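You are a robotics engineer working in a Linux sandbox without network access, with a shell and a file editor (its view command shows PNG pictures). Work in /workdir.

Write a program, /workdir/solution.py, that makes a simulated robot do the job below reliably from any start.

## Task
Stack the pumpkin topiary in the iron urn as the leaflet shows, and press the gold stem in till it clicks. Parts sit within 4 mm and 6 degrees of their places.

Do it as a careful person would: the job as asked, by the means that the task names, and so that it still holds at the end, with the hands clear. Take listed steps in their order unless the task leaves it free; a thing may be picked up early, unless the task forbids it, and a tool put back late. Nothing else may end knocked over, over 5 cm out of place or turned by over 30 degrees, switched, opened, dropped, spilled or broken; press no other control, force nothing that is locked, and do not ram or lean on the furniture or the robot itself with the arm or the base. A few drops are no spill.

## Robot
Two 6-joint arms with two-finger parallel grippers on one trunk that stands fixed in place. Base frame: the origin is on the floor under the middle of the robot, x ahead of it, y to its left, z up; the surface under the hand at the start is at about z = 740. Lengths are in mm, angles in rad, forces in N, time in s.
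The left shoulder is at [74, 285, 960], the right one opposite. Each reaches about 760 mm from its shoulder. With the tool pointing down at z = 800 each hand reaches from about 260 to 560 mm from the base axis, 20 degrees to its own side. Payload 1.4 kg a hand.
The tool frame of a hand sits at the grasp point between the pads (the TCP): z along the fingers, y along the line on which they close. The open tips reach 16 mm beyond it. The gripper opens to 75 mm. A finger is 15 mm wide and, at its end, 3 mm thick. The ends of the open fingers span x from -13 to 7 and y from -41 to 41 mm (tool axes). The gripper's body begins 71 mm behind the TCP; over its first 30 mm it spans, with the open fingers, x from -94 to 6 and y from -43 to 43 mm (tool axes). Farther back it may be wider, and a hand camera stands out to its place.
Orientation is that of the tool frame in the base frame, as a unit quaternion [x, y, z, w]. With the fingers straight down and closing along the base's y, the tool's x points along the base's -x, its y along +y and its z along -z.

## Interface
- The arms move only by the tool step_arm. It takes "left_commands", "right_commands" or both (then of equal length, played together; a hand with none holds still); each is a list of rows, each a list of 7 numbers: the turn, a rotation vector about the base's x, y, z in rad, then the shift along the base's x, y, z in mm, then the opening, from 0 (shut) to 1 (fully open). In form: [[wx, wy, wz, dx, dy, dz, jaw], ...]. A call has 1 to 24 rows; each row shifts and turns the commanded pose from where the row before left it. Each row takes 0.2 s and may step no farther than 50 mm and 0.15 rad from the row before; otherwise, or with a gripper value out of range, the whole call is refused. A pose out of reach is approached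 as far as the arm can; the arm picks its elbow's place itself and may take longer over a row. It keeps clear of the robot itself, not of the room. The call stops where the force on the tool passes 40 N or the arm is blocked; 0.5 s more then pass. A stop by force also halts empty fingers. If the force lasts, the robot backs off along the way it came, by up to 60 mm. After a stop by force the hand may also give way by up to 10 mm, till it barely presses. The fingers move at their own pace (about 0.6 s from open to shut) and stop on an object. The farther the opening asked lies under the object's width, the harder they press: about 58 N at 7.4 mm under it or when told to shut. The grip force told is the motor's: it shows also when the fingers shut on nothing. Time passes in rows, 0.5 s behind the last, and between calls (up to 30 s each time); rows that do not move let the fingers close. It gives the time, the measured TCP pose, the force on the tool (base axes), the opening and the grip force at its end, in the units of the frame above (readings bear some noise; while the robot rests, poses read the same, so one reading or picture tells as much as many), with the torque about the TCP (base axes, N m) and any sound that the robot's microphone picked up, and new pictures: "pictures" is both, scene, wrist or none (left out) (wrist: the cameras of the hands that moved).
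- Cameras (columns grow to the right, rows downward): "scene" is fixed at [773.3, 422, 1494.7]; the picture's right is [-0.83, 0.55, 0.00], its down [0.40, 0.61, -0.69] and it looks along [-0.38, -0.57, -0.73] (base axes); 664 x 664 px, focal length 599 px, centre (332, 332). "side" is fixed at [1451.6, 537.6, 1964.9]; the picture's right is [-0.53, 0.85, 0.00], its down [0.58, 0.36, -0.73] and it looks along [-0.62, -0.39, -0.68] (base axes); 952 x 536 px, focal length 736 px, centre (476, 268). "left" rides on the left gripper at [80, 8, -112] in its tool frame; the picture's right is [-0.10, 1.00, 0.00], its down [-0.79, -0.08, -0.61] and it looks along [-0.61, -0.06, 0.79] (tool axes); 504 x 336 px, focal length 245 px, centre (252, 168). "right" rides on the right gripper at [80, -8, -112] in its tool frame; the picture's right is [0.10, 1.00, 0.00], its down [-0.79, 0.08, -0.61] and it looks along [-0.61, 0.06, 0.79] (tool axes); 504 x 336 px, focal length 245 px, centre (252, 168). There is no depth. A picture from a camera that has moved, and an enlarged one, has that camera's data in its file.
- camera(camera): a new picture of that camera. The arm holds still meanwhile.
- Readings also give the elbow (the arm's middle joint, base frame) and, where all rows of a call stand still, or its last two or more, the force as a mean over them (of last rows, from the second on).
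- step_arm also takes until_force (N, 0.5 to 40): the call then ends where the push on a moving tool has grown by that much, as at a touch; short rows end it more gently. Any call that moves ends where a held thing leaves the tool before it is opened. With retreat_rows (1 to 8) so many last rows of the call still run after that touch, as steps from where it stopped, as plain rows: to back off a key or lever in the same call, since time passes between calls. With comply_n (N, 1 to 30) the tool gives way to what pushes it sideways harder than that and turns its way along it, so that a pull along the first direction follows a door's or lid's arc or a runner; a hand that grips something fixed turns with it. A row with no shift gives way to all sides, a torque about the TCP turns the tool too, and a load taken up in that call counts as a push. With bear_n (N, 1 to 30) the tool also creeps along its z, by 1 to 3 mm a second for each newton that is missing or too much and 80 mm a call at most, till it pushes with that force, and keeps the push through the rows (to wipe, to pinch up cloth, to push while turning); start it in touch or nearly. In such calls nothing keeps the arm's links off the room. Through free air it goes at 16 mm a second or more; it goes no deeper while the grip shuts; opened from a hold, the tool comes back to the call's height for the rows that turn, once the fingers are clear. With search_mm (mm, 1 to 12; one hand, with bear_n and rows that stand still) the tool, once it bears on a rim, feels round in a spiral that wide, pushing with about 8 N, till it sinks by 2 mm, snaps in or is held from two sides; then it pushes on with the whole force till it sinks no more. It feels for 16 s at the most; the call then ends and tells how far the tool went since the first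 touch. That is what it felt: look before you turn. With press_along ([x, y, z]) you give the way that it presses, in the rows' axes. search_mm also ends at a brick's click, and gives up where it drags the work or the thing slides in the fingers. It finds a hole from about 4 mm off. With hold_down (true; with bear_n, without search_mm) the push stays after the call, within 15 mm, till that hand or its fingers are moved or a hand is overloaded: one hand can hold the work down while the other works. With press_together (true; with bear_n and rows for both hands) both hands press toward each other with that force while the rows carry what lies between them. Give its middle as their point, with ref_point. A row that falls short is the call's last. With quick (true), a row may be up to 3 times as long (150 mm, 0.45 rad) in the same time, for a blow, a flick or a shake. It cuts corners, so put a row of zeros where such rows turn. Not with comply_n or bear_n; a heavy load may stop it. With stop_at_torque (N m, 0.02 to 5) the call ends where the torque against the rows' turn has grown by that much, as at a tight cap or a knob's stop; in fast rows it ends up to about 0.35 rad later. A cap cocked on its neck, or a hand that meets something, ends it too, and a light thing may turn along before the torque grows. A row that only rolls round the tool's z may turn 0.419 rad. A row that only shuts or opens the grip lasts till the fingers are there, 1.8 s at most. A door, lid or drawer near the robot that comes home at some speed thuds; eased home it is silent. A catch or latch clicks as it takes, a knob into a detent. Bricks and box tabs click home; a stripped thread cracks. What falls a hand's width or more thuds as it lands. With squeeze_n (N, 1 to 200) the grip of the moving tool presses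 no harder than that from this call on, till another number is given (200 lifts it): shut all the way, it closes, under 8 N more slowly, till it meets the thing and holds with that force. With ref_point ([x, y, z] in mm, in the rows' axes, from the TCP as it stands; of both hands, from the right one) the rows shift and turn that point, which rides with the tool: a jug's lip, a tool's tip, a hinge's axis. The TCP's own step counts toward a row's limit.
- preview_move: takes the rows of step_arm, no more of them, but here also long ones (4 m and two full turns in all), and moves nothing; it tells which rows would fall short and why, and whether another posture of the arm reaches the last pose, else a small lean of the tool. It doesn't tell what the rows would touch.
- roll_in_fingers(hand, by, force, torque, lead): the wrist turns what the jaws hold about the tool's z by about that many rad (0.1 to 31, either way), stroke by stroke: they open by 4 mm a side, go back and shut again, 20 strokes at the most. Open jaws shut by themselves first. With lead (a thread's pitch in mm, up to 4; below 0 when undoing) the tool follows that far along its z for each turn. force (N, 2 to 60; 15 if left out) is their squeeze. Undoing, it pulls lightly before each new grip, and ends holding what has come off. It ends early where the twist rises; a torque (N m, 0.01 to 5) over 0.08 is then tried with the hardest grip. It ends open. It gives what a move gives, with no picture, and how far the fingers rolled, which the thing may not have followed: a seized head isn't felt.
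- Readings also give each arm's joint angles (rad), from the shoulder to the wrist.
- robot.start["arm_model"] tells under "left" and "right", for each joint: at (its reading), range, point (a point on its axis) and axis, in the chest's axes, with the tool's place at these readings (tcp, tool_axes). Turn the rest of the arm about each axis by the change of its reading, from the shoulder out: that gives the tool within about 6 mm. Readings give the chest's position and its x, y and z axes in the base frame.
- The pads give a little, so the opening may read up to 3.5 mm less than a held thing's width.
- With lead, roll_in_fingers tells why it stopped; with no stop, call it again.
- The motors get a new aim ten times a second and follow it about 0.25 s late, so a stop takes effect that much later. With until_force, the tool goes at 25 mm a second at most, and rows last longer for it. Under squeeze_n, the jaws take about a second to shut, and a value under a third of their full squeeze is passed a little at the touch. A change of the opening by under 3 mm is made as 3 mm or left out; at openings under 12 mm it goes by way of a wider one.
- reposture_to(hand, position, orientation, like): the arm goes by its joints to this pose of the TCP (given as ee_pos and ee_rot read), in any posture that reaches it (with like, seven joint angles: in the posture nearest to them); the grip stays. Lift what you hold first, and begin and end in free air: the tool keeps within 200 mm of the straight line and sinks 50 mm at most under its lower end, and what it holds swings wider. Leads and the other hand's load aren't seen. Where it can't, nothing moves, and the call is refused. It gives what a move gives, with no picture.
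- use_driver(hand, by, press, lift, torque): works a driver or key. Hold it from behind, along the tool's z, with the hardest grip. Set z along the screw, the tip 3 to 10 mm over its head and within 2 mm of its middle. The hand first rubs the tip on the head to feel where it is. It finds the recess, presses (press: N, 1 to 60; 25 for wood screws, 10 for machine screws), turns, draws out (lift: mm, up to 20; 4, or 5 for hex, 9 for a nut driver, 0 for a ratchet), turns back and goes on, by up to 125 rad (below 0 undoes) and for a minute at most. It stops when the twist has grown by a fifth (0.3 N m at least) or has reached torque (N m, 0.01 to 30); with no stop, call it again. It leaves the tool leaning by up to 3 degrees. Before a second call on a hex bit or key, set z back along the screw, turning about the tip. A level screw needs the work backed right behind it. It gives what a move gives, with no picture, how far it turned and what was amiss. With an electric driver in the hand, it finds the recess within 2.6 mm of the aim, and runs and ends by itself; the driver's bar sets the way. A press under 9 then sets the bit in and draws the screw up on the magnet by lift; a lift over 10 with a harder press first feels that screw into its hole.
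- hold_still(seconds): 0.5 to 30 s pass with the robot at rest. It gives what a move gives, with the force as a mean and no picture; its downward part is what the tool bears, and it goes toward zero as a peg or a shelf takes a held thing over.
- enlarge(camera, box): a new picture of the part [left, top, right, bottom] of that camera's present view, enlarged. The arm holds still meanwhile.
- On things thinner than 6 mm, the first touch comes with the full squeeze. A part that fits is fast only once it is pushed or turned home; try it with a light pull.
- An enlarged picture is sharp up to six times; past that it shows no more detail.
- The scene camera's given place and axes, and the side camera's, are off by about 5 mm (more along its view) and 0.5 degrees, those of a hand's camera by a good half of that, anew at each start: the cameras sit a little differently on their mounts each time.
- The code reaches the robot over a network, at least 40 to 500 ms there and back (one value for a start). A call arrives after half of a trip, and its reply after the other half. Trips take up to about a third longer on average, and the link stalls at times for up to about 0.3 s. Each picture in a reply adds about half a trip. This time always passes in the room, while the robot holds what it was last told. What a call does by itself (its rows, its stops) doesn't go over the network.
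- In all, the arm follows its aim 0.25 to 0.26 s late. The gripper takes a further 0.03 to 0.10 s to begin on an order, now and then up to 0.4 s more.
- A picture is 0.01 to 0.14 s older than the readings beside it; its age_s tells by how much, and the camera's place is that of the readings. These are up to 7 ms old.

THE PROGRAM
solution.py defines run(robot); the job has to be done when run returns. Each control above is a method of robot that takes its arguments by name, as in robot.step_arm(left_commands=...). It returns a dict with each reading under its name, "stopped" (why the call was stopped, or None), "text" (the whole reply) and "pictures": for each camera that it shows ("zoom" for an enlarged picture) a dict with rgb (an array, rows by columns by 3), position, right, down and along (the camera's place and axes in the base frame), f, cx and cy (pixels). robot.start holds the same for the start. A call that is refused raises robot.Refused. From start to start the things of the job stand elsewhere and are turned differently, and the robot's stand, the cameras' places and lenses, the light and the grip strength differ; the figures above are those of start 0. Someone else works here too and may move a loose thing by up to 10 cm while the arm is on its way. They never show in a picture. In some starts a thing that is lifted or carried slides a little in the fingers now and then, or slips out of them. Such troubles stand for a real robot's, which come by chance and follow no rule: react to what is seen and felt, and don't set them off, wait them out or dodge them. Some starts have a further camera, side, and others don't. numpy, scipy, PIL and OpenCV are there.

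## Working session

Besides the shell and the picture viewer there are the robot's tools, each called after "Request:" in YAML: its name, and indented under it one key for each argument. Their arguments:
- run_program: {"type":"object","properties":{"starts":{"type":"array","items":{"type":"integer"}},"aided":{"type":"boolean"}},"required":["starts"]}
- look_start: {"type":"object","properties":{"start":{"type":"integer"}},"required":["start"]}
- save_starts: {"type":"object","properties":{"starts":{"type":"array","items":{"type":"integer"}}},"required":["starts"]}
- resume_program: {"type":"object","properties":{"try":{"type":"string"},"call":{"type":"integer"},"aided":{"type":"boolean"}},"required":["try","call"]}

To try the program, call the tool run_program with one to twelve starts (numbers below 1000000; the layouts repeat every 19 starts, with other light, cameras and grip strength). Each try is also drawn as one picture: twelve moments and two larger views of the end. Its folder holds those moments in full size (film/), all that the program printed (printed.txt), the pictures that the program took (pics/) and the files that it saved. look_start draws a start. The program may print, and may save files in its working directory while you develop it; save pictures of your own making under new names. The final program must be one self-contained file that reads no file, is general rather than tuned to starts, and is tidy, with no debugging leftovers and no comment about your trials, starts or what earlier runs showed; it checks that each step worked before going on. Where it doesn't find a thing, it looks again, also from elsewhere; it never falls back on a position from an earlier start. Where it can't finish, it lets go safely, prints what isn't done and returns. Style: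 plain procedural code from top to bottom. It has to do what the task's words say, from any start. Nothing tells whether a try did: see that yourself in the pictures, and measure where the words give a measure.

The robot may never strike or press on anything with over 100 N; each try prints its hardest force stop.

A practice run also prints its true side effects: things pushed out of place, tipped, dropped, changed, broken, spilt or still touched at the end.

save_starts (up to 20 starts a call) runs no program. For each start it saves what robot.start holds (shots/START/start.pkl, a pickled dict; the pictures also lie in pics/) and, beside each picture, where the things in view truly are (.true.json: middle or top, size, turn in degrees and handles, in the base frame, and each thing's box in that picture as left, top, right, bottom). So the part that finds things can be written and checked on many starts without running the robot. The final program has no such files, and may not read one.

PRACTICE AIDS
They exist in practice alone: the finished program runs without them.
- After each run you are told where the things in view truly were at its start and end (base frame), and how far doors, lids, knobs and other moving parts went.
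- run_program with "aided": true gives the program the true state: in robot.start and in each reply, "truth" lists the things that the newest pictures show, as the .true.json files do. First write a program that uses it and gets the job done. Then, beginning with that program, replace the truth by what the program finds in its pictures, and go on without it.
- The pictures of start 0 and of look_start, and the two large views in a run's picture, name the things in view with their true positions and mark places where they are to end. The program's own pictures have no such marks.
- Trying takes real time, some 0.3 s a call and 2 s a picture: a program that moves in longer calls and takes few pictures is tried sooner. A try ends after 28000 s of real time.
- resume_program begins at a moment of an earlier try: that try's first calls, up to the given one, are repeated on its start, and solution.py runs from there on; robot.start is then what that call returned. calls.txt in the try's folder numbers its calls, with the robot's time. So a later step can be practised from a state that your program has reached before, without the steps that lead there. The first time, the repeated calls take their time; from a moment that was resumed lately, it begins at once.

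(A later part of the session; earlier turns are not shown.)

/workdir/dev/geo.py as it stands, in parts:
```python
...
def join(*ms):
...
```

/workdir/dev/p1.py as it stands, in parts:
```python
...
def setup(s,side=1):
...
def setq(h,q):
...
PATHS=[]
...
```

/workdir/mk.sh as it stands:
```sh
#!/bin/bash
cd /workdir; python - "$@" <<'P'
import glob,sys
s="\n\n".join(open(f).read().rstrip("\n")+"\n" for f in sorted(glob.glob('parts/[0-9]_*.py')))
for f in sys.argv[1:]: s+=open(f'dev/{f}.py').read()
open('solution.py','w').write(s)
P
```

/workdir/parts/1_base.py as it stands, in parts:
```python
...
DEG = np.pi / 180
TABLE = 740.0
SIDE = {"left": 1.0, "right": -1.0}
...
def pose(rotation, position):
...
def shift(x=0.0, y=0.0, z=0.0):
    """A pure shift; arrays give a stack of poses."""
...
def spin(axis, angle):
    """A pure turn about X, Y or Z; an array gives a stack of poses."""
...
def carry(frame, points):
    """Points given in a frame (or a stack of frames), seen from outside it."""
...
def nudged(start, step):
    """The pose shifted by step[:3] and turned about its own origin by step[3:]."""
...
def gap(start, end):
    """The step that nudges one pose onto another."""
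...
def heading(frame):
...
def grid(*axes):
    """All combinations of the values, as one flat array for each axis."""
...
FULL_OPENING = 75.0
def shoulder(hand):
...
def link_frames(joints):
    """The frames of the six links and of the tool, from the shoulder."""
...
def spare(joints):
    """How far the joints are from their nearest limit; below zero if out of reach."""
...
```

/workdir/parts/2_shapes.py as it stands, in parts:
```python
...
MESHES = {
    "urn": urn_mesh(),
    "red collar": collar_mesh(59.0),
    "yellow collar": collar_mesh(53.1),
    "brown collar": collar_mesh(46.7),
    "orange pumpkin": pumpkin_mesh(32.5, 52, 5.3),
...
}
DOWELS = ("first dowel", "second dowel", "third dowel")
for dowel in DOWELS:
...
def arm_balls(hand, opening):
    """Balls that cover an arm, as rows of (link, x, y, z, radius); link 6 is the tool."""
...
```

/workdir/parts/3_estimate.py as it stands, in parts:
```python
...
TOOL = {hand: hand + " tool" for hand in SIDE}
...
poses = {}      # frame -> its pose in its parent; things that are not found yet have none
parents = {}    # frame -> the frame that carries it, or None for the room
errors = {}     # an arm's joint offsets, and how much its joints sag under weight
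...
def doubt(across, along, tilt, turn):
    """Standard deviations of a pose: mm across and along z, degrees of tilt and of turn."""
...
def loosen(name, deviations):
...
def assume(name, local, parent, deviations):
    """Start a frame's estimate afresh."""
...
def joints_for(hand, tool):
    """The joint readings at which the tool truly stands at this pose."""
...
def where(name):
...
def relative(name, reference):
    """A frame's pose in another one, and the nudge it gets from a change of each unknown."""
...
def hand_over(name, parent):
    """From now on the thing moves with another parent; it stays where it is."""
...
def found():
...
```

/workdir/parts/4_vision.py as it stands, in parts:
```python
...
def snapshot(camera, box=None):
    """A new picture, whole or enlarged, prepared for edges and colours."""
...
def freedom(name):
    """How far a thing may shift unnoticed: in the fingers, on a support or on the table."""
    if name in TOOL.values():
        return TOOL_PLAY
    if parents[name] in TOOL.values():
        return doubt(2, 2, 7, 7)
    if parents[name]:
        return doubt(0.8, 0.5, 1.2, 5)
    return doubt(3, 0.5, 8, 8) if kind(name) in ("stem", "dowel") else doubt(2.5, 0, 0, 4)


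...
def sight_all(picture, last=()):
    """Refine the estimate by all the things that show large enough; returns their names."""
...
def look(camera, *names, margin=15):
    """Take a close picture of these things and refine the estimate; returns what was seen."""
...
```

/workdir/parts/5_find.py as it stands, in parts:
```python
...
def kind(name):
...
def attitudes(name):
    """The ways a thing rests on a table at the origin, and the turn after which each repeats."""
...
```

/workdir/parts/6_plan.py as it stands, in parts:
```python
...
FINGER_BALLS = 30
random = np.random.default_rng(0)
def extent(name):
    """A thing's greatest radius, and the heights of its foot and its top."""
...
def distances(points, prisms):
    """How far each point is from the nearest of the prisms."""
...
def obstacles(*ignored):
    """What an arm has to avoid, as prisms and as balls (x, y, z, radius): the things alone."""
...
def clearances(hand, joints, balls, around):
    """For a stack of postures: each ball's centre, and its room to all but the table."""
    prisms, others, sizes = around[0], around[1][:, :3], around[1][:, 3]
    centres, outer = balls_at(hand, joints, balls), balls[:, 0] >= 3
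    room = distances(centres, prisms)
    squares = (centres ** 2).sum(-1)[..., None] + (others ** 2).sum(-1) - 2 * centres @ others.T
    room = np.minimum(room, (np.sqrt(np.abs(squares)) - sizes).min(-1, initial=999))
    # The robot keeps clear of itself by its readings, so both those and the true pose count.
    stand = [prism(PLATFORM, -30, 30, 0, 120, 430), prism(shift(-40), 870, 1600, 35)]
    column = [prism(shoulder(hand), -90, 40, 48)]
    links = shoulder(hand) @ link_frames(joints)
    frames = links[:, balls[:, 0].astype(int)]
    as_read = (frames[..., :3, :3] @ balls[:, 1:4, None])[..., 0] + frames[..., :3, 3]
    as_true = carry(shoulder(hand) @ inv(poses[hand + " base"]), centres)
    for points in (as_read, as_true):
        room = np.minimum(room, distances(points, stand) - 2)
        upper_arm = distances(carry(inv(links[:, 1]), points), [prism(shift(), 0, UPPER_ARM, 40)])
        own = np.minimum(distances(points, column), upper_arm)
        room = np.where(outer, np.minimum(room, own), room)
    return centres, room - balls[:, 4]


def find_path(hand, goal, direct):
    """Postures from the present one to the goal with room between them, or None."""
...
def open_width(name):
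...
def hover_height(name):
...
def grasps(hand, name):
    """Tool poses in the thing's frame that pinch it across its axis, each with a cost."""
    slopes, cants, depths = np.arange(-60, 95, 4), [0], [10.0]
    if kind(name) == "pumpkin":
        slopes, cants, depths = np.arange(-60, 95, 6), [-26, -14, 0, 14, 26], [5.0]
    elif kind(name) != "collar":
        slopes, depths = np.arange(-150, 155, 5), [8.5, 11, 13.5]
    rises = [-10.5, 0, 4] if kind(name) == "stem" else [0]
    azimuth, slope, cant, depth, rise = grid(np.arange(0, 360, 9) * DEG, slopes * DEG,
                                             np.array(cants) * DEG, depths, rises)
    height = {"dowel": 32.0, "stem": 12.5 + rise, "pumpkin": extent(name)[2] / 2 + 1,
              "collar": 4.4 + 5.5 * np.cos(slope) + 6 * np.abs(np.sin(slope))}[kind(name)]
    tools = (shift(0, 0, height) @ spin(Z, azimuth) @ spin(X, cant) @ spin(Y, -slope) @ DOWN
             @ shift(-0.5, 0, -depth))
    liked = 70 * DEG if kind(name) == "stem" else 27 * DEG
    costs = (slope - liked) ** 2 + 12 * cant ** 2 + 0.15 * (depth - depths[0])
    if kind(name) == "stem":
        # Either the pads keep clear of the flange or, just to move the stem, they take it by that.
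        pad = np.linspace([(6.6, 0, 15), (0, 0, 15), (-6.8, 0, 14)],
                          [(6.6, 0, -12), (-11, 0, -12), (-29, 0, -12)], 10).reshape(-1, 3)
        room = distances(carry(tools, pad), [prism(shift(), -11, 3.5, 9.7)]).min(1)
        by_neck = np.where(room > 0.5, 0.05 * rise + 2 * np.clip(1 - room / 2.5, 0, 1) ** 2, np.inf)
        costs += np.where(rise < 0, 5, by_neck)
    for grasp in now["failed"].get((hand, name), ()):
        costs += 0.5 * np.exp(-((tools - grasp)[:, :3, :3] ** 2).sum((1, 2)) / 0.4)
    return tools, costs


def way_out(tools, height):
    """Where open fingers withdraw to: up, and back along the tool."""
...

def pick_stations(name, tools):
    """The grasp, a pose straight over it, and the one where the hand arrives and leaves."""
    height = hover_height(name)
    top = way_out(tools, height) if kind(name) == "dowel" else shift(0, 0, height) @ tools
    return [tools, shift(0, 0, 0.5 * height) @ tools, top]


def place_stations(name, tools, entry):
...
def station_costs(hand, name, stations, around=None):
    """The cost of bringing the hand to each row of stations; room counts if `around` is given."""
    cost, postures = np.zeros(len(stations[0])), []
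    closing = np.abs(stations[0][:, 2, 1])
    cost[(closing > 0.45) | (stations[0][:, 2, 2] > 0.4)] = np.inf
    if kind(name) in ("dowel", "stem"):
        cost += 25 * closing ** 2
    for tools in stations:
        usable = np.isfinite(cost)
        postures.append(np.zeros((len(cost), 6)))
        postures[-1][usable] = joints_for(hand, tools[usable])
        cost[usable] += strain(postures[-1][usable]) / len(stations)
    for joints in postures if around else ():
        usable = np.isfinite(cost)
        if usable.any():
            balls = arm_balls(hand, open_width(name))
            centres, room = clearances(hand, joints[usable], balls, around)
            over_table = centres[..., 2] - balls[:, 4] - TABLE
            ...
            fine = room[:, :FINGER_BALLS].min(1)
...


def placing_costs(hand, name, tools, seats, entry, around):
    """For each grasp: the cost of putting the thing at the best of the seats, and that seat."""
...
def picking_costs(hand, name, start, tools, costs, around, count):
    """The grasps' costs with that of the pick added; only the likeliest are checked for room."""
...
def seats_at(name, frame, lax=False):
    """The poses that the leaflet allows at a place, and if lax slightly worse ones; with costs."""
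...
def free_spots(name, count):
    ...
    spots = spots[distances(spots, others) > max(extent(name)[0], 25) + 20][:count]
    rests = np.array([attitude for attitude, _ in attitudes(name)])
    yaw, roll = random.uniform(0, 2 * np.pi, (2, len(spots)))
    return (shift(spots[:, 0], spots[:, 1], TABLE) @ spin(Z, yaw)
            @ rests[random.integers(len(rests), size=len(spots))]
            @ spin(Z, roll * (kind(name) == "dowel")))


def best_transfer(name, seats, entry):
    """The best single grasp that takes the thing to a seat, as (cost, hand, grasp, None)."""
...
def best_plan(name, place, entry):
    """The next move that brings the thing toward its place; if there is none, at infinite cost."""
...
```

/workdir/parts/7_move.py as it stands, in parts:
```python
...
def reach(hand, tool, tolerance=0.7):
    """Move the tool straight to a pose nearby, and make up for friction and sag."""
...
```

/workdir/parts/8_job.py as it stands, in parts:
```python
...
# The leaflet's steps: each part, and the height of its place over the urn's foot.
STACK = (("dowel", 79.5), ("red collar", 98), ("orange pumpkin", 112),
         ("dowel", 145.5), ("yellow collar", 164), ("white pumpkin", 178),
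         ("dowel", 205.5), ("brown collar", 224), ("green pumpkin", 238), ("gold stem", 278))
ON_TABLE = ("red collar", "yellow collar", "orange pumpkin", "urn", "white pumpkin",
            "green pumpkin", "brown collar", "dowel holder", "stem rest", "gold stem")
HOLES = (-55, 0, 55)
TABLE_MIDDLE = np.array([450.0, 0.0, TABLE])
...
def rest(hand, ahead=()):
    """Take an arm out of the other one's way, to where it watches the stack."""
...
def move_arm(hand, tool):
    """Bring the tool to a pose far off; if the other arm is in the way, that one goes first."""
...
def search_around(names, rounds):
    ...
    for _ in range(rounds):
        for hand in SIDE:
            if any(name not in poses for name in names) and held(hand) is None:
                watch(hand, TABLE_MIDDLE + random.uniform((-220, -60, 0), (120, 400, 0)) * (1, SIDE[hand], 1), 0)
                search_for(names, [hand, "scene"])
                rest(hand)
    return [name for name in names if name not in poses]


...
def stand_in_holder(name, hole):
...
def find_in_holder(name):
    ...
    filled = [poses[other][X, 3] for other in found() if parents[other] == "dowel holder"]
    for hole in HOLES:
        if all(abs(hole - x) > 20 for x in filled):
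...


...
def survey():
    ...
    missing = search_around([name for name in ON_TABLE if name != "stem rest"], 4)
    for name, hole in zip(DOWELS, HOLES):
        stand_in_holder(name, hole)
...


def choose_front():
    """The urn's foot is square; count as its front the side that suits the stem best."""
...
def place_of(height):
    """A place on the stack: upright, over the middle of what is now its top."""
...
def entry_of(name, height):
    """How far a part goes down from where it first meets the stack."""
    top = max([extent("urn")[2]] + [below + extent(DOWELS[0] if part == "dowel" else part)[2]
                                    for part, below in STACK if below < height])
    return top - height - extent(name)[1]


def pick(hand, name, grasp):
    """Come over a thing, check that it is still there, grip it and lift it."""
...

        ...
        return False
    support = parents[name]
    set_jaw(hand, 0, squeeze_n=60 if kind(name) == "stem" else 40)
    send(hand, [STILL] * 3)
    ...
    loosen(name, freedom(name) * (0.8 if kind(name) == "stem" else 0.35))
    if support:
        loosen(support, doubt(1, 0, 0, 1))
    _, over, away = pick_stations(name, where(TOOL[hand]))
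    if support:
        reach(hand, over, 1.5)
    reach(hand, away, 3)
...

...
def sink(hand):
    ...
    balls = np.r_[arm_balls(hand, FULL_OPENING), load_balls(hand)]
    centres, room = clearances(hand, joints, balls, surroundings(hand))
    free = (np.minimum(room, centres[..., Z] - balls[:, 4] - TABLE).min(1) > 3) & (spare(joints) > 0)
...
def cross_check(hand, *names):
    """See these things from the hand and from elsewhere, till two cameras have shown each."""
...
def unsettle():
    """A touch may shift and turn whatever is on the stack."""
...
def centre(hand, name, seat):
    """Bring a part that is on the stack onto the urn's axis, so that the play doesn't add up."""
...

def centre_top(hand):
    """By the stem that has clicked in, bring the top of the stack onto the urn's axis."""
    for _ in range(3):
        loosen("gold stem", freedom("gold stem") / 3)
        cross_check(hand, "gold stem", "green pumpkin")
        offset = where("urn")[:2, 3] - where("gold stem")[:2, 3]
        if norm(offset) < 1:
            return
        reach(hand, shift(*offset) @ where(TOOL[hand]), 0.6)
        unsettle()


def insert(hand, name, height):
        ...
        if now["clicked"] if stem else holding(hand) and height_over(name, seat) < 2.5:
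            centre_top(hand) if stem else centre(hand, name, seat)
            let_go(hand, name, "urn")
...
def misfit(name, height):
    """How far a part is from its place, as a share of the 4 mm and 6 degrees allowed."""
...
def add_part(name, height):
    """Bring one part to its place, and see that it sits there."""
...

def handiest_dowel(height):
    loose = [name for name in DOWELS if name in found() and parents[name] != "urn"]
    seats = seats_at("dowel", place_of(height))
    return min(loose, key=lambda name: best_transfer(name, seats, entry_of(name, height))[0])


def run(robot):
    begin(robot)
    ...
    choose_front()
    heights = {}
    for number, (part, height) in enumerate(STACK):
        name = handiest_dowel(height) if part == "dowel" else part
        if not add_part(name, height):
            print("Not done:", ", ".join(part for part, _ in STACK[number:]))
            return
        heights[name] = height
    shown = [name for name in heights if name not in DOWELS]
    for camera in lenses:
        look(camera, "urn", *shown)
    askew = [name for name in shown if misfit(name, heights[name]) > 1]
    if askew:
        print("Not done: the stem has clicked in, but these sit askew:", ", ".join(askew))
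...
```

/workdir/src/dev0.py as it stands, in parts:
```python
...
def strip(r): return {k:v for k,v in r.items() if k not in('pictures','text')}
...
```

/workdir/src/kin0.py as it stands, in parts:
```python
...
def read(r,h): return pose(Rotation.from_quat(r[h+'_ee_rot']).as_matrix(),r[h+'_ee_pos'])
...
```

```bash
cd /workdir; cp -r parts /tmp/parts_before; python - <<'P'
import re
def sub(f,a,b,n=1):
    s=open('parts/'+f).read(); assert s.count(a)==n,(f,a,s.count(a)); open('parts/'+f,'w').write(s.replace(a,b))
# self check with open fingers
sub('6_plan.py','''    links = shoulder(hand) @ link_frames(joints)
    frames = links[:, balls[:, 0].astype(int)]
    as_read = (frames[..., :3, :3] @ balls[:, 1:4, None])[..., 0] + frames[..., :3, 3]
''','''    links = shoulder(hand) @ link_frames(joints)
    opened = np.r_[arm_balls(hand, FULL_OPENING)[:FINGER_BALLS], balls[FINGER_BALLS:]]
    frames = links[:, balls[:, 0].astype(int)]
    as_read = (frames[..., :3, :3] @ opened[:, 1:4, None])[..., 0] + frames[..., :3, 3]
''')
sub('6_plan.py','''    # The robot keeps clear of itself by its readings, so both those and the true pose count.
''','''    # The robot keeps clear of itself by its readings, as if the fingers were wide open.
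''')
sub('6_plan.py','''        room = np.minimum(room, distances(points, stand) - 2)
''','''        room = np.minimum(room, distances(points, stand) - 4)
''')
sub('6_plan.py','''    rests = np.array([attitude for attitude, _ in attitudes(name)])
''','''    rests = [attitude for attitude, _ in attitudes(name)]
    if parents[name] is None:
        rests.append(shift(*-poses[name][:2, 3], -TABLE) @ poses[name])
''')
sub('6_plan.py','''            @ rests[random.integers(len(rests), size=len(spots))]
''','''            @ random.choice(rests, len(spots))
''')
sub('4_vision.py','doubt(3, 0.5, 8, 8)','doubt(3, 0.5, 3, 8)')
sub('8_job.py','''def centre_top(hand):
    """By the stem that has clicked in, bring the top of the stack onto the urn's axis."""
    for _ in range(3):
        loosen("gold stem", freedom("gold stem") / 3)
        cross_check(hand, "gold stem", "green pumpkin")
        offset = where("urn")[:2, 3] - where("gold stem")[:2, 3]
        if norm(offset) < 1:
            return
        reach(hand, shift(*offset) @ where(TOOL[hand]), 0.6)
        unsettle()
''','''def centre_top(hand, seat):
    """Once the stem has clicked in, the top pumpkin moves with it: set both straight."""
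    stem, pumpkin = "gold stem", "green pumpkin"
    under = shift(0, 0, -extent(pumpkin)[2]) @ spin(Z, heading(relative(pumpkin, stem)[0]))
    assume(pumpkin, under, stem, doubt(0.2, 0.2, 0.3, 3))
    for _ in range(2):
        loosen(stem, freedom(stem) / 2)
        if cross_check(hand, stem, pumpkin)[pumpkin] < 2 or misfit(stem, STACK[-1][1]) < 0.3:
            return
        centre(hand, stem, pose(spin(Z, heading(where(stem)))[:3, :3], seat[:3, 3]))
        unsettle()
''')
sub('8_job.py','centre_top(hand) if stem else','centre_top(hand, seat) if stem else')
sub('8_job.py','''    if support:
        loosen(support, doubt(1, 0, 0, 1))
''','''    if support:
        loosen(support, doubt(1, 0, 0, 1))
    if support == "dowel holder" and name == "middle dowel":
        draw_out_holder(hand)
''')
sub('8_job.py','''def pick(hand, name, grasp):''','''def draw_out_holder(hand):
    """Close to the robot's platform a dowel can't be lifted: slide the holder out a little."""
    holder = "dowel holder"
    nearest = carry(where(holder), [(hole, 0, 0) for hole in HOLES.values()])[:, X].min()
    others = obstacles(holder, *DOWELS)[0]
    for distance in np.arange(min(202 - nearest, 30), 6, -4):
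        if distances(carry(shift(distance) @ where(holder), MESHES[holder]["points"]), others).min() > 5:
            before = where(TOOL[hand])
            reach(hand, shift(distance) @ before, 2)
            poses[holder][:2, 3] += gap(before, where(TOOL[hand]))[:2]
            loosen(holder, doubt(3, 0, 0, 8))
            return


def pick(hand, name, grasp):''')
sub('2_shapes.py','''DOWELS = ("first dowel", "second dowel", "third dowel")''','''DOWELS = ("middle dowel", "second dowel", "third dowel")''')
sub('8_job.py','HOLES = (-55, 0, 55)','HOLES = dict(zip(DOWELS, (0, -55, 55)))')
sub('8_job.py','for hole in HOLES:','for hole in HOLES.values():')
sub('8_job.py','for name, hole in zip(DOWELS, HOLES):','for name, hole in HOLES.items():')
sub('8_job.py','''STACK = (("dowel", 79.5), ("red collar", 98), ("orange pumpkin", 112),
         ("dowel", 145.5), ("yellow collar", 164), ("white pumpkin", 178),
         ("dowel", 205.5), ("brown collar", 224), ("green pumpkin", 238), ("gold stem", 278))''',
'''STACK = (("middle dowel", 79.5), ("red collar", 98), ("orange pumpkin", 112),
         ("second dowel", 145.5), ("yellow collar", 164), ("white pumpkin", 178),
         ("third dowel", 205.5), ("brown collar", 224), ("green pumpkin", 238), ("gold stem", 278))''')
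sub('8_job.py','''    top = max([extent("urn")[2]] + [below + extent(DOWELS[0] if part == "dowel" else part)[2]
                                    for part, below in STACK if below < height])
''','''    top = max(below + extent(part)[2] for part, below in (("urn", 0), *STACK) if below < height)
''')
sub('8_job.py','''def handiest_dowel(height):
    loose = [name for name in DOWELS if name in found() and parents[name] != "urn"]
    seats = seats_at("dowel", place_of(height))
    return min(loose, key=lambda name: best_transfer(name, seats, entry_of(name, height))[0])


''','')
sub('8_job.py','''    heights = {}
    for number, (part, height) in enumerate(STACK):
        name = handiest_dowel(height) if part == "dowel" else part
        if not add_part(name, height):
            print("Not done:", ", ".join(part for part, _ in STACK[number:]))
            return
        heights[name] = height
    shown = [name for name in heights if name not in DOWELS]
    for camera in lenses:
        look(camera, "urn", *shown)
    askew = [name for name in shown if misfit(name, heights[name]) > 1]
''','''    for number, (name, height) in enumerate(STACK):
        if not add_part(name, height):
            print("Not done:", ", ".join(part for part, _ in STACK[number:]))
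            return
    shown = {name: height for name, height in STACK if name not in DOWELS}
    for camera in lenses:
        look(camera, "urn", *shown)
    askew = [name for name, height in shown.items() if misfit(name, height) > 1]
''')
sub('8_job.py','''            for hand in SIDE:
                rest(hand)
                sight_all(snapshot(hand))
            continue
''','''            for hand in SIDE:
                rest(hand)
                sight_all(snapshot(hand))
            if parents[name] is None:
                del poses[name]
            continue
''')
P
cat > dev/p2.py <<'P'
"""Monte-Carlo planning test: p2.py seed0 n layout..."""
exec(open('/workdir/dev/p1.py').read().split("if __name__")[0])
def play(s,seed):
    rng=np.random.default_rng(seed*100+s)
    setup(s);out=[];t0=time.time();PATHS.clear()
    ds=sorted(DOWELS,key=lambda d:norm(where(d)[:2,3]-where('dowel holder')[:2,3]))
    for name,hole in HOLES.items(): stand_in_holder(name,hole)
    if seed:
        for h in SIDE:
            errors[h+' joints'][:]=rng.normal(0,np.array([1.0,1.2,1.2,2.2,2,3.5])*DEG); errors[h+' sag'][:]=rng.normal(0,np.array([0,.5,.5,1,1,0])*DEG)
            poses[h+' base']=nudged(poses[h+' base'],rng.normal(0,doubt(6,6,.7,.4)))
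        if rng.random()<.5: poses['dowel holder']=poses['dowel holder']@spin(Z,np.pi)
        n='gold stem';poses[n]=nudged(poses[n]@spin(Z,rng.normal(0,5*DEG)),rng.normal(0,doubt(2,.3,1.5,3)))
    ok=[rest(h) for h in SIDE]
    choose_front()
    for n,z in STACK:
        o=n[:3]
        for k in range(4):
            c,h,g,spot=best_plan(n,place_of(z),entry_of(n,z))
            o+=' %s%.1f'%(h[0],c) if h and c<99 else ' ----'
            if not c<99: break
            a=move_arm(h,pick_stations(n,where(n)@g)[2]);T=where(n)@g
            if n=='middle dowel':
                x=min(where(d)[0,3] for d in DOWELS)
                if x<196:
                    d=min(202-x,30);poses['dowel holder'][0,3]+=d;o+=' draw%.0f/%.1f'%(d,station_costs(h,n,pick_stations(n,(shift(d)@T)[None]),obstacles(n))[0])
            setq(h,joints_for(h,pick_stations(n,where(n)@g)[2]))
            assume(n,inv(g),TOOL[h],doubt(1,1,1,1))
            e=entry_of(n,z) if spot is None else 16
            seat=spot if spot is not None else placing_costs(h,n,g[None],seats_at(n,place_of(z),True),e,obstacles(n))[1][0]
            b=move_arm(h,shift(0,0,e+14)@seat@g);assume(n,seat,None,doubt(1,1,1,1));setq(h,joints_for(h,way_out(seat@g,hover_height(n))))
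            if spot is None: hand_over(n,'urn')
            c=rest(h);o+='' if a and b and c else ' PATH%d%d%d'%(a,b,c)
            if spot is None: break
        assume(n,shift(0,0,z),'urn',doubt(1,1,1,1));out.append(o)
    print(s,seed,'%.0fs'%(time.time()-t0),'|'.join(out),flush=True)
def travel(h,q):
    p=find_path(h,q,True) or find_path(h,q,False) or find_path(h,q,False)
    if p: setq(h,q)
    return bool(p)
if __name__=='__main__':
    for seed in range(int(sys.argv[1]),int(sys.argv[1])+int(sys.argv[2])):
        for s in map(int,sys.argv[3:]): play(s,seed)
P
(python dev/p2.py 0 1 0 1 2 3 4 5 6 7 8 9 > /tmp/o1 2>&1 & python dev/p2.py 0 1 10 11 12 13 14 15 16 17 18 > /tmp/o2 2>&1; wait); cat /tmp/o1 /tmp/o2
```

```text
0 0 9s mid r0.4 draw30/0.1|red r0.2|ora r0.1|sec r0.3|yel r0.2|whi r0.4|thi r1.2|bro r0.1|gre r0.2|gol r1.4
1 0 20s mid r0.1|red l0.2|ora r0.1|sec r0.2|yel l0.1|whi l0.7|thi r0.2|bro l0.1|gre l0.2|gol r4.0 r1.9
2 0 15s mid r0.2|red l0.1|ora r0.2|sec l0.2|yel l0.1|whi r0.2|thi r0.2|bro l0.0|gre r0.2|gol r1.2
3 0 20s mid r0.3|red l0.3|ora r0.3|sec r0.4|yel l0.6|whi r0.6|thi l0.6|bro l2.8|gre l1.7|gol r2.8 r0.8
4 0 26s mid l0.2|red l0.1|ora r0.2|sec l0.2|yel l0.1|whi l0.1|thi l0.2|bro l0.1|gre l0.3|gol l4.4 l1.1
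5 0 29s mid r0.2|red l0.1|ora r0.2|sec l0.2|yel l0.1|whi l0.2|thi r0.2|bro l0.1|gre l0.1|gol l2.6 l0.9
6 0 22s mid r0.1|red l0.1|ora r0.1|sec r0.2|yel l0.1|whi r0.2|thi r0.2|bro l0.1|gre r0.2|gol r5.7 l0.6
7 0 13s mid r0.1|red l0.1|ora r0.1|sec l0.2|yel l0.1|whi l0.1|thi r0.2|bro l0.1|gre l0.2|gol r2.0
8 0 20s mid r0.2|red l0.1|ora r0.1|sec r0.2|yel l0.1|whi l0.1|thi r0.1|bro l0.1|gre l0.1|gol r2.0
9 0 22s mid r0.2|red l0.2|ora r0.1|sec r0.2|yel l0.1|whi l0.1|thi l0.7|bro l0.2|gre l0.1|gol r1.9 r0.7
10 0 18s mid r0.2|red l0.2|ora r0.1|sec r0.3|yel l0.2|whi r0.2|thi r0.4|bro l0.5|gre r0.3|gol r3.8 l0.8
11 0 22s mid l0.2|red l0.1|ora r2.1|sec l0.1|yel l0.0|whi l0.2|thi l0.2|bro l0.0|gre l0.2|gol r3.1 l0.9
12 0 17s mid l0.2|red l0.2|ora l0.2|sec l0.2|yel l0.1|whi l0.1|thi l0.3|bro l0.1|gre l0.2|gol l2.4
13 0 15s mid r0.2|red l0.2|ora r0.1|sec l0.2|yel l0.1|whi l0.1|thi l0.2|bro l0.1|gre l0.1|gol l1.2
14 0 35s mid r0.1|red l0.1|ora r2.2 l0.1|sec r0.1|yel l1.2|whi r0.1|thi r0.1|bro l0.1|gre l0.1|gol r3.5 l1.2
15 0 23s mid l0.3|red l0.1|ora r2.3|sec l0.3|yel l0.2|whi l0.3|thi l0.4|bro l0.5|gre l0.7|gol r3.1 l0.9
16 0 7s mid r0.1|red l0.1|ora r0.2|sec r0.1|yel l0.1|whi l0.1|thi r0.1|bro l0.1|gre l0.2|gol r1.1
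17 0 14s mid l0.3|red l0.1|ora r0.1|sec l0.3|yel l0.1|whi l0.3|thi l0.4|bro l0.2|gre l0.3|gol l1.4
18 0 19s mid l0.2|red l0.0|ora r0.3|sec l0.1|yel l0.1|whi r0.7|thi l0.2|bro l0.5|gre l0.1|gol l3.7
```

```bash
cd /workdir; L="0 1 2 3 4 5 6 7 8 9 10 11 12 13 14 15 16 17 18"; (python dev/p2.py 1 4 $L > /tmp/o1 2>&1 & python dev/p2.py 5 4 $L > /tmp/o2 2>&1; wait); cat > dev/anom.py <<'P'
import sys,re
n=0
for f in sys.argv[1:]:
    for l in open(f):
        n+=1;w=l.split(None,3)
        if len(w)<4: print(l,end='');continue
        bad=[p for p in w[3].strip().split('|') if '----' in p or 'PATH' in p or 'inf' in p or len(re.findall(r' [lr]\d',p))>2 or any(float(x)>6 for x in re.findall(r' [lr]([\d.]+)',p))]
        if bad: print(w[0],w[1],w[2],bad)
print(n,'plans')
P
python dev/anom.py /tmp/o1 /tmp/o2
```

```text
Still running in the background as job /tmp/bash_jobs.1000/a0ce7e1ac722 (pid 6653).
```

```bash
cat /tmp/bash_jobs.1000/a0ce7e1ac722/stdout /tmp/bash_jobs.1000/a0ce7e1ac722/stderr; grep -h "^0 " /tmp/o1 /tmp/o2 | cut -c1-200; grep -h "^10 " /tmp/o1 /tmp/o2 | sed 's/.*gol/gol/'
```

```text
6 1 25s ['gol r7.2 l0.8']
18 1 35s ['gol l2.7 PATH001']
3 2 24s ['bro ----']
4 4 22s ['gol r6.4 l1.7']
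6 4 23s ['gol r7.5 l1.4']
0 5 9s ['mid r0.6 draw30/inf']
6 6 26s ['gol r8.4 l2.7 l0.6']
6 7 22s ['gol r8.5 l0.8']
152 plans
0 1 8s mid r0.5 draw30/0.1|red r0.2|ora r0.1|sec r0.9|yel r0.2|whi r0.4|thi r0.7|bro r0.1|gre r0.6|gol r1.1
0 2 9s mid r0.4 draw30/0.1|red r0.2|ora r0.1|sec r0.8|yel r0.2|whi r0.4|thi r0.6|bro r0.1|gre r0.2|gol r1.4
0 3 8s mid r0.4 draw30/0.1|red r0.2|ora r0.1|sec r0.8|yel r0.2|whi r0.4|thi r0.7|bro r0.1|gre r0.2|gol r1.6
0 4 8s mid r0.4 draw30/0.1|red r0.2|ora r0.1|sec r0.3|yel r0.3|whi r0.4|thi r1.5|bro r0.1|gre r0.3|gol r1.4
0 5 9s mid r0.6 draw30/inf|red r0.1|ora r0.1|sec r0.8|yel r0.2|whi r0.4|thi r0.7|bro r0.1|gre r0.3|gol r1.2
0 6 8s mid r1.1 draw30/0.1|red r0.2|ora r0.1|sec r1.8|yel r0.2|whi r0.4|thi r1.1|bro r0.1|gre r0.9|gol r1.2
0 7 9s mid r0.4 draw30/0.1|red r0.2|ora r0.1|sec r0.8|yel r0.2|whi r0.4|thi r0.7|bro r0.1|gre r0.2|gol r1.3
0 8 9s mid r0.5 draw30/0.1|red r0.2|ora r0.1|sec r0.3|yel r0.2|whi r0.4|thi r1.2|bro r0.1|gre r0.2|gol r1.4
gol r3.4 r1.0
gol r4.5 l0.9
gol r3.3 r0.8
gol r3.3 l0.8
gol r4.1 l0.8
gol r3.8 l1.3
gol r3.0 l0.7
gol r3.3 l0.6
```

```bash
cd /workdir; cat > /tmp/d1.py <<'P'
exec(open('/workdir/dev/p2.py').read().split("if __name__")[0].replace("    choose_front()\n","    return\n"))
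play(0,5)
n='middle dowel'; c,h,g,spot=best_plan(n,place_of(79.5),entry_of(n,79.5)); print(c,h,(where(n)@g))
for d in (0,10,20,30):
    st=pick_stations(n,(shift(d)@where(n)@g)[None]); b=arm_balls(h,open_width(n))
    for s in st:
        q=joints_for(h,s); cc,r=clearances(h,q,b,obstacles(n)); print(d,q[0],spare(q),r.min().round(1),b[r.argmin()],cc[0,r.argmin()])
play(3,2)
for m,z in STACK[:7]: assume(m,shift(0,0,z),'urn',doubt(1,1,1,1))
n='brown collar'; print({k:np.degrees(v).round(1) for k,v in errors.items()})
for h in SIDE:
    tools,costs=grasps(h,n); pk=picking_costs(h,n,where(n),tools,costs,obstacles(n),1500); ok=np.isfinite(pk)
    sl=np.degrees(np.arccos(-tools[:,2,2])); print(h,ok.sum(),sl[ok].max() if ok.any() else None)
    pl=placing_costs(h,n,tools,seats_at(n,place_of(224),True),entry_of(n,224),obstacles(n))[0]; print(' place slopes',np.unique(sl[np.isfinite(pl)].round()))
    for s in (40,48,56,60,64):
        T=tools[np.abs(sl-s)<1]
        for k,st in enumerate(place_stations(n,place_of(224)@T,entry_of(n,224))):
            q=joints_for(h,st); i=spare(q).argmax(); print('  ',s,k,spare(q).max().round(2),q[i])
P
python /tmp/d1.py
```

```text
Traceback (most recent call last):
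  File "/tmp/d1.py", line 1, in <module>
    exec(open('/workdir/dev/p2.py').read().split("if __name__")[0].replace("    choose_front()\n","    return\n"))
    ~~~~^^^^^^^^^^^^^^^^^^^^^^^^^^^^^^^^^^^^^^^^^^^^^^^^^^^^^^^^^^^^^^^^^^^^^^^^^^^^^^^^^^^^^^^^^^^^^^^^^^^^^^^^^^
  File "<string>", line 2
    exec(open('/workdir/dev/p1.py').read().split("
                                                 ^
SyntaxError: unterminated string literal (detected at line 2)
```

```bash
cd /workdir; sed -i '1s/.*/exec(open("\/workdir\/dev\/p2.py").read().rsplit("if __name__",1)[0].replace("    choose_front()\\n","    return\\n"))/' /tmp/d1.py; python /tmp/d1.py
```

```text
0.6510075049465259 right [[  -0.95   -0.31   -0.08  204.18]
 [  -0.31    0.95   -0.03 -194.62]
 [   0.09    0.     -1.    786.42]
 [   0.      0.      0.      1.  ]]
0 [ 0.57  0.25  2.51  0.47 -0.03 -0.35] [0.49] 9.3 [  6.   -3.5 -15.3  13.5   1.8] [ 211.12 -208.44  772.67]
0 [ 0.57  0.18  2.49  0.57 -0.03 -0.35] [0.51] 14.1 [  6.   -6.   27.9 -56.   16. ] [ 205.9  -164.72  861.69]
0 [ 0.57  0.1   2.43  0.71 -0.03 -0.35] [0.57] 16.5 [  6.   -6.   27.9 -56.   16. ] [ 207.89 -164.07  889.6 ]
10 [ 0.55  0.28  2.48  0.49 -0.04 -0.33] [0.52] 9.3 [  6.   -3.5 -15.3  13.5   1.8] [ 221.12 -208.44  772.66]
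10 [ 0.55  0.2   2.45  0.58 -0.04 -0.33] [0.55] 20.7 [  6.  -82.   27.9 -66.   17. ] [ 288.73 -141.05  865.03]
10 [ 0.55  0.13  2.4   0.71 -0.04 -0.33] [0.6] 26.4 [  6.   -6.   27.9 -56.   16. ] [ 217.89 -164.07  889.59]
20 [ 0.53  0.3   2.44  0.5  -0.04 -0.31] [0.56] 3.2 [  6.  -82.   27.9 -66.   17. ] [ 298.73 -141.05  845.03]
20 [ 0.53  0.23  2.42  0.59 -0.04 -0.31] [0.58] 16.1 [  6.  -82.   27.9 -66.   17. ] [ 298.73 -141.05  865.03]
20 [ 0.53  0.15  2.36  0.72 -0.04 -0.31] [0.64] 35.8 [ 6.  -3.5 15.3 13.5  1.8] [ 223.66 -178.69  820.58]
30 [ 0.51  0.32  2.4   0.51 -0.04 -0.29] [0.6] -2.6 [  6.  -82.   27.9 -66.   17. ] [ 308.73 -141.05  845.03]
30 [ 0.51  0.26  2.38  0.6  -0.04 -0.29] [0.62] 12.9 [  6.  -82.   27.9 -66.   17. ] [ 308.73 -141.05  865.03]
30 [ 0.51  0.18  2.33  0.73 -0.04 -0.29] [0.67] 34.3 [ 6.  -3.5 15.3 13.5  1.8] [ 233.66 -178.69  820.58]
{'left joints': array([-0.5, -0.4,  1.1,  3.6, -1.9,  7.9]), 'left sag': array([ 0. , -0.4, -0.4, -0.1, -0.6,  0. ]), 'right joints': array([ 1.4, -0.7,  2.4,  1.7, -3.6, -2.1]), 'right sag': array([ 0. ,  0.1,  0.7, -1.9, -0.1,  0. ])}
left 415 52.0
 place slopes [56. 60. 64. 68. 72. 76. 80. 84. 88. 92.]
   40 0 -0.44 [-0.33  1.01  0.57  0.88 -0.37  2.49]
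   40 1 -0.6 [-0.37  0.96  0.5   0.95 -0.25  2.66]
   40 2 -0.42 [-0.31  1.03  0.34  1.09 -0.38  2.48]
   48 0 -0.31 [-0.28  1.01  0.67  0.74 -0.56  2.37]
   48 1 -0.48 [-0.31  0.87  0.77  0.69 -0.44  2.54]
   48 2 -0.28 [-0.25  0.97  0.57  0.89 -0.58  2.34]
   56 0 0.36 [-0.46  0.88  0.78  0.43 -0.   -0.15]
   56 1 -0.08 [-0.45  1.02  0.34  0.73 -0.   -0.15]
   56 2 0.38 [-0.45  0.78  0.8   0.5  -0.   -0.16]
   60 0 0.56 [-0.45  0.8   0.98  0.24 -0.   -0.15]
   60 1 0.33 [-0.45  0.83  0.75  0.43 -0.   -0.15]
   60 2 0.59 [-0.45  0.69  1.01  0.31 -0.01 -0.15]
   64 0 0.71 [-0.45  0.74  1.13  0.07 -0.01 -0.15]
   64 1 0.54 [-0.45  0.74  0.96  0.24 -0.01 -0.15]
   64 2 0.75 [-0.45  0.63  1.17  0.14 -0.01 -0.15]
right 0 None
 place slopes [52. 56. 60. 64. 68. 72. 76. 80. 84. 88. 92.]
   40 0 -0.46 [ 0.31  1.04  0.51  0.96  0.51 -2.52]
   40 1 -0.63 [ 0.35  0.95  0.5   0.98  0.41 -2.69]
   40 2 -0.56 [ 0.62  0.96  0.48  1.05 -0.35  2.62]
   48 0 -0.32 [ 0.26  1.07  0.53  0.87  0.71 -2.38]
   48 1 -0.5 [ 0.29  0.9   0.7   0.77  0.6  -2.56]
   48 2 -0.29 [ 0.24  1.08  0.36  1.06  0.73 -2.35]
   56 0 0.41 [ 0.47  0.84  0.83  0.41  0.01 -0.01]
   56 1 0.13 [ 0.47  0.9   0.55  0.64  0.01 -0.01]
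   56 2 0.43 [ 0.48  0.74  0.85  0.49  0.01 -0.01]
   60 0 0.58 [ 0.48  0.77  1.    0.24  0.01 -0.01]
   60 1 0.39 [ 0.48  0.79  0.81  0.42  0.01 -0.01]
   60 2 0.62 [ 0.48  0.67  1.04  0.31  0.01 -0.01]
   64 0 0.72 [ 0.48  0.72  1.14  0.08  0.01 -0.  ]
   64 1 0.57 [ 0.48  0.72  0.99  0.24  0.01 -0.  ]
   64 2 0.77 [ 0.48  0.61  1.19  0.14  0.   -0.  ]
```

```bash
cd /workdir; cat > dev/ed.py <<'P'
def sub(f,a,b,n=1):
    s=open('/workdir/parts/'+f).read(); assert s.count(a)==n,(f,a,s.count(a)); open('/workdir/parts/'+f,'w').write(s.replace(a,b))
P
python - <<'P'
exec(open('dev/ed.py').read())
sub('6_plan.py','''    cost, postures = np.zeros(len(stations[0])), []
    closing = np.abs(stations[0][:, 2, 1])
    cost[(closing > 0.45) | (stations[0][:, 2, 2] > 0.4)] = np.inf
    if kind(name) in ("dowel", "stem"):
        cost += 25 * closing ** 2
''','''    balls, postures = arm_balls(hand, open_width(name)), []
    body = balls[(balls[:, 0] == 6) & (balls[:, 4] > 10)]
    lowest = (stations[0][:, Z] @ np.c_[body[:, 1:4], np.ones(len(body))].T - body[:, 4]).min(1)
    closing = np.abs(stations[0][:, Z, Y])
    cost = np.where((closing > 0.45) | (stations[0][:, Z, Z] > 0.4) | (lowest < TABLE), np.inf, 0)
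    if kind(name) in ("dowel", "stem"):
        cost += 25 * closing ** 2
''')
sub('6_plan.py','''            balls = arm_balls(hand, open_width(name))
            centres, room''','''            centres, room''')
sub('6_plan.py','np.arange(-60, 95, 4), [0], [10.0]','np.arange(-44, 60, 2), [0], [10.0]')
sub('6_plan.py','''def pick_stations(name, tools):
    """The grasp, a pose straight over it, and the one where the hand arrives and leaves."""
    height = hover_height(name)
    top = way_out(tools, height) if kind(name) == "dowel" else shift(0, 0, height) @ tools
    return [tools, shift(0, 0, 0.5 * height) @ tools, top]
''','''def draw_for(name):
    """How far to slide the holder out by its middle dowel: by the robot's platform none lifts."""
    if name != "middle dowel" or "dowel holder" not in poses or parents[name] != "dowel holder":
        return 0
    holder, others = where("dowel holder"), obstacles("dowel holder", *DOWELS)[0]
    nearest = carry(holder, [(hole, 0, 0) for hole in HOLES.values()])[:, X].min()
    rim = carry(holder, np.c_[(*grid(np.linspace(-80, 80, 9), (-25, 25), 10),)])
    return next((draw for draw in np.arange(min(202 - nearest, 30), 6, -4)
                 if distances(rim + (draw, 0, 0), others).min() > 5), 0)


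def pick_stations(name, tools):
    """The grasp, a pose straight over it, and the one where the hand arrives and leaves."""
    height, draw = hover_height(name), draw_for(name)
    top = way_out(tools, height) if kind(name) == "dowel" else shift(0, 0, height) @ tools
    stations = [tools, shift(0, 0, 0.5 * height) @ tools, top]
    return stations + [shift(draw) @ station for station in stations if draw]
''')
s=open('parts/8_job.py').read(); a=s.index('def draw_out_holder'); b=s.index('def pick(')
open('parts/8_job.py','w').write(s[:a]+s[b:])
sub('8_job.py','''    support = parents[name]
''','''    support, draw = parents[name], draw_for(name)
''')
sub('8_job.py','''    if support == "dowel holder" and name == "middle dowel":
        draw_out_holder(hand)
''','''    if draw:
        before = where(TOOL[hand])
        reach(hand, shift(draw) @ before, 2)
        poses[support][:2, 3] += gap(before, where(TOOL[hand]))[:2]
        loosen(support, doubt(3, 0, 0, 8))
''')
sub('8_job.py','HOLES = dict(zip(DOWELS, (0, -55, 55)))\n','')
sub('2_shapes.py','''DOWELS = ("middle dowel", "second dowel", "third dowel")''','''HOLES = {"middle dowel": 0, "second dowel": -55, "third dowel": 55}
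DOWELS = tuple(HOLES)''')
P
python - <<'P'
s=open('/workdir/dev/p2.py').read()
a=s.index("            if n=='middle dowel':"); b=s.index("            setq(h,joints_for(h,pick_st")
s=s[:a]+"            d=draw_for(n)\n            if d: poses['dowel holder'][0,3]+=d;o+=' draw%.0f'%d\n"+s[b:]
open('/workdir/dev/p2.py','w').write(s)
P
(python dev/p2.py 1 8 3 0 > /tmp/o1 2>&1 & python dev/p2.py 1 8 6 > /tmp/o2 2>&1; wait); cut -c1-200 /tmp/o1; sed 's/.*gol/gol/' /tmp/o2
```

```text
3 1 17s mid r0.2|red r0.3|ora r0.3|sec r0.3|yel l0.6|whi r0.5|thi r0.6|bro l1.9 r1.1|gre r1.1|gol r2.6 r0.9
0 1 8s mid r0.6 draw30|red r0.2|ora r0.1|sec r0.9|yel r0.2|whi r0.4|thi r0.7|bro r0.1|gre r0.6|gol r1.1
3 2 16s mid r0.3|red r0.4|ora r0.5|sec r0.5|yel l0.9|whi r0.7|thi r0.8|bro l3.6|gre r3.5|gol r4.1
0 2 8s mid r0.4 draw30|red r0.2|ora r0.1|sec r0.8|yel r0.2|whi r0.4|thi r0.6|bro r0.1|gre r0.2|gol r1.4
3 3 14s mid r0.2|red l0.3|ora r0.3|sec r0.3|yel l0.4|whi r0.6|thi l0.5|bro l1.3|gre l1.7|gol r3.0
0 3 8s mid r0.5 draw30|red r0.2|ora r0.1|sec r0.8|yel r0.2|whi r0.4|thi r0.7|bro r0.1|gre r0.2|gol r1.6
3 4 14s mid r0.3|red l0.3|ora r0.3|sec r0.3|yel l0.3|whi l0.5|thi l0.5|bro l1.0|gre l1.0|gol r2.6
0 4 8s mid r0.4 draw30|red r0.2|ora r0.1|sec r0.3|yel r0.3|whi r0.4|thi r1.5|bro r0.1|gre r0.3|gol r1.4
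3 5 16s mid r0.2|red r0.3|ora r0.3|sec r0.4|yel l0.6|whi r0.6|thi r0.5|bro l2.0 r1.2|gre r1.6|gol r2.5 r0.8
0 5 8s mid r0.7 draw30|red r0.1|ora r0.1|sec r0.8|yel r0.2|whi r0.4|thi r0.7|bro r0.1|gre r0.3|gol r1.2
3 6 13s mid r0.2|red l0.3|ora r0.3|sec r0.3|yel l0.5|whi r0.6|thi l0.6|bro l1.5|gre r1.7|gol r2.8
0 6 7s mid r1.1 draw30|red r0.2|ora r0.1|sec r1.8|yel r0.2|whi r0.4|thi r1.1|bro r0.1|gre r0.9|gol r1.2
3 7 13s mid r0.2|red l0.3|ora r0.3|sec r0.4|yel l0.5|whi r0.6|thi r0.5|bro l1.7|gre r2.0|gol r2.8 r1.0
0 7 8s mid r0.3 draw30|red r0.2|ora r0.1|sec r0.8|yel r0.2|whi r0.4|thi r0.7|bro r0.1|gre r0.2|gol r1.3
3 8 14s mid r0.3|red l0.3|ora r0.4|sec r0.4|yel l0.6|whi r0.6|thi l0.7|bro l3.1|gre l2.5|gol r2.7 r0.9
0 8 8s mid r0.6 draw30|red r0.2|ora r0.1|sec r0.3|yel r0.2|whi r0.4|thi r1.2|bro r0.1|gre r0.2|gol r1.4
gol r6.6 l0.7
gol r6.7 l1.4
gol r4.8 l0.7
gol r7.1 l1.1
gol r6.0 l0.6
gol r7.6 l1.4
gol r6.8 l0.6
gol r7.4 l0.7
```

```bash
cd /workdir; ./mk.sh hooks; python -c "import ast;ast.parse(open('solution.py').read())"
```

```text
(no output)
```

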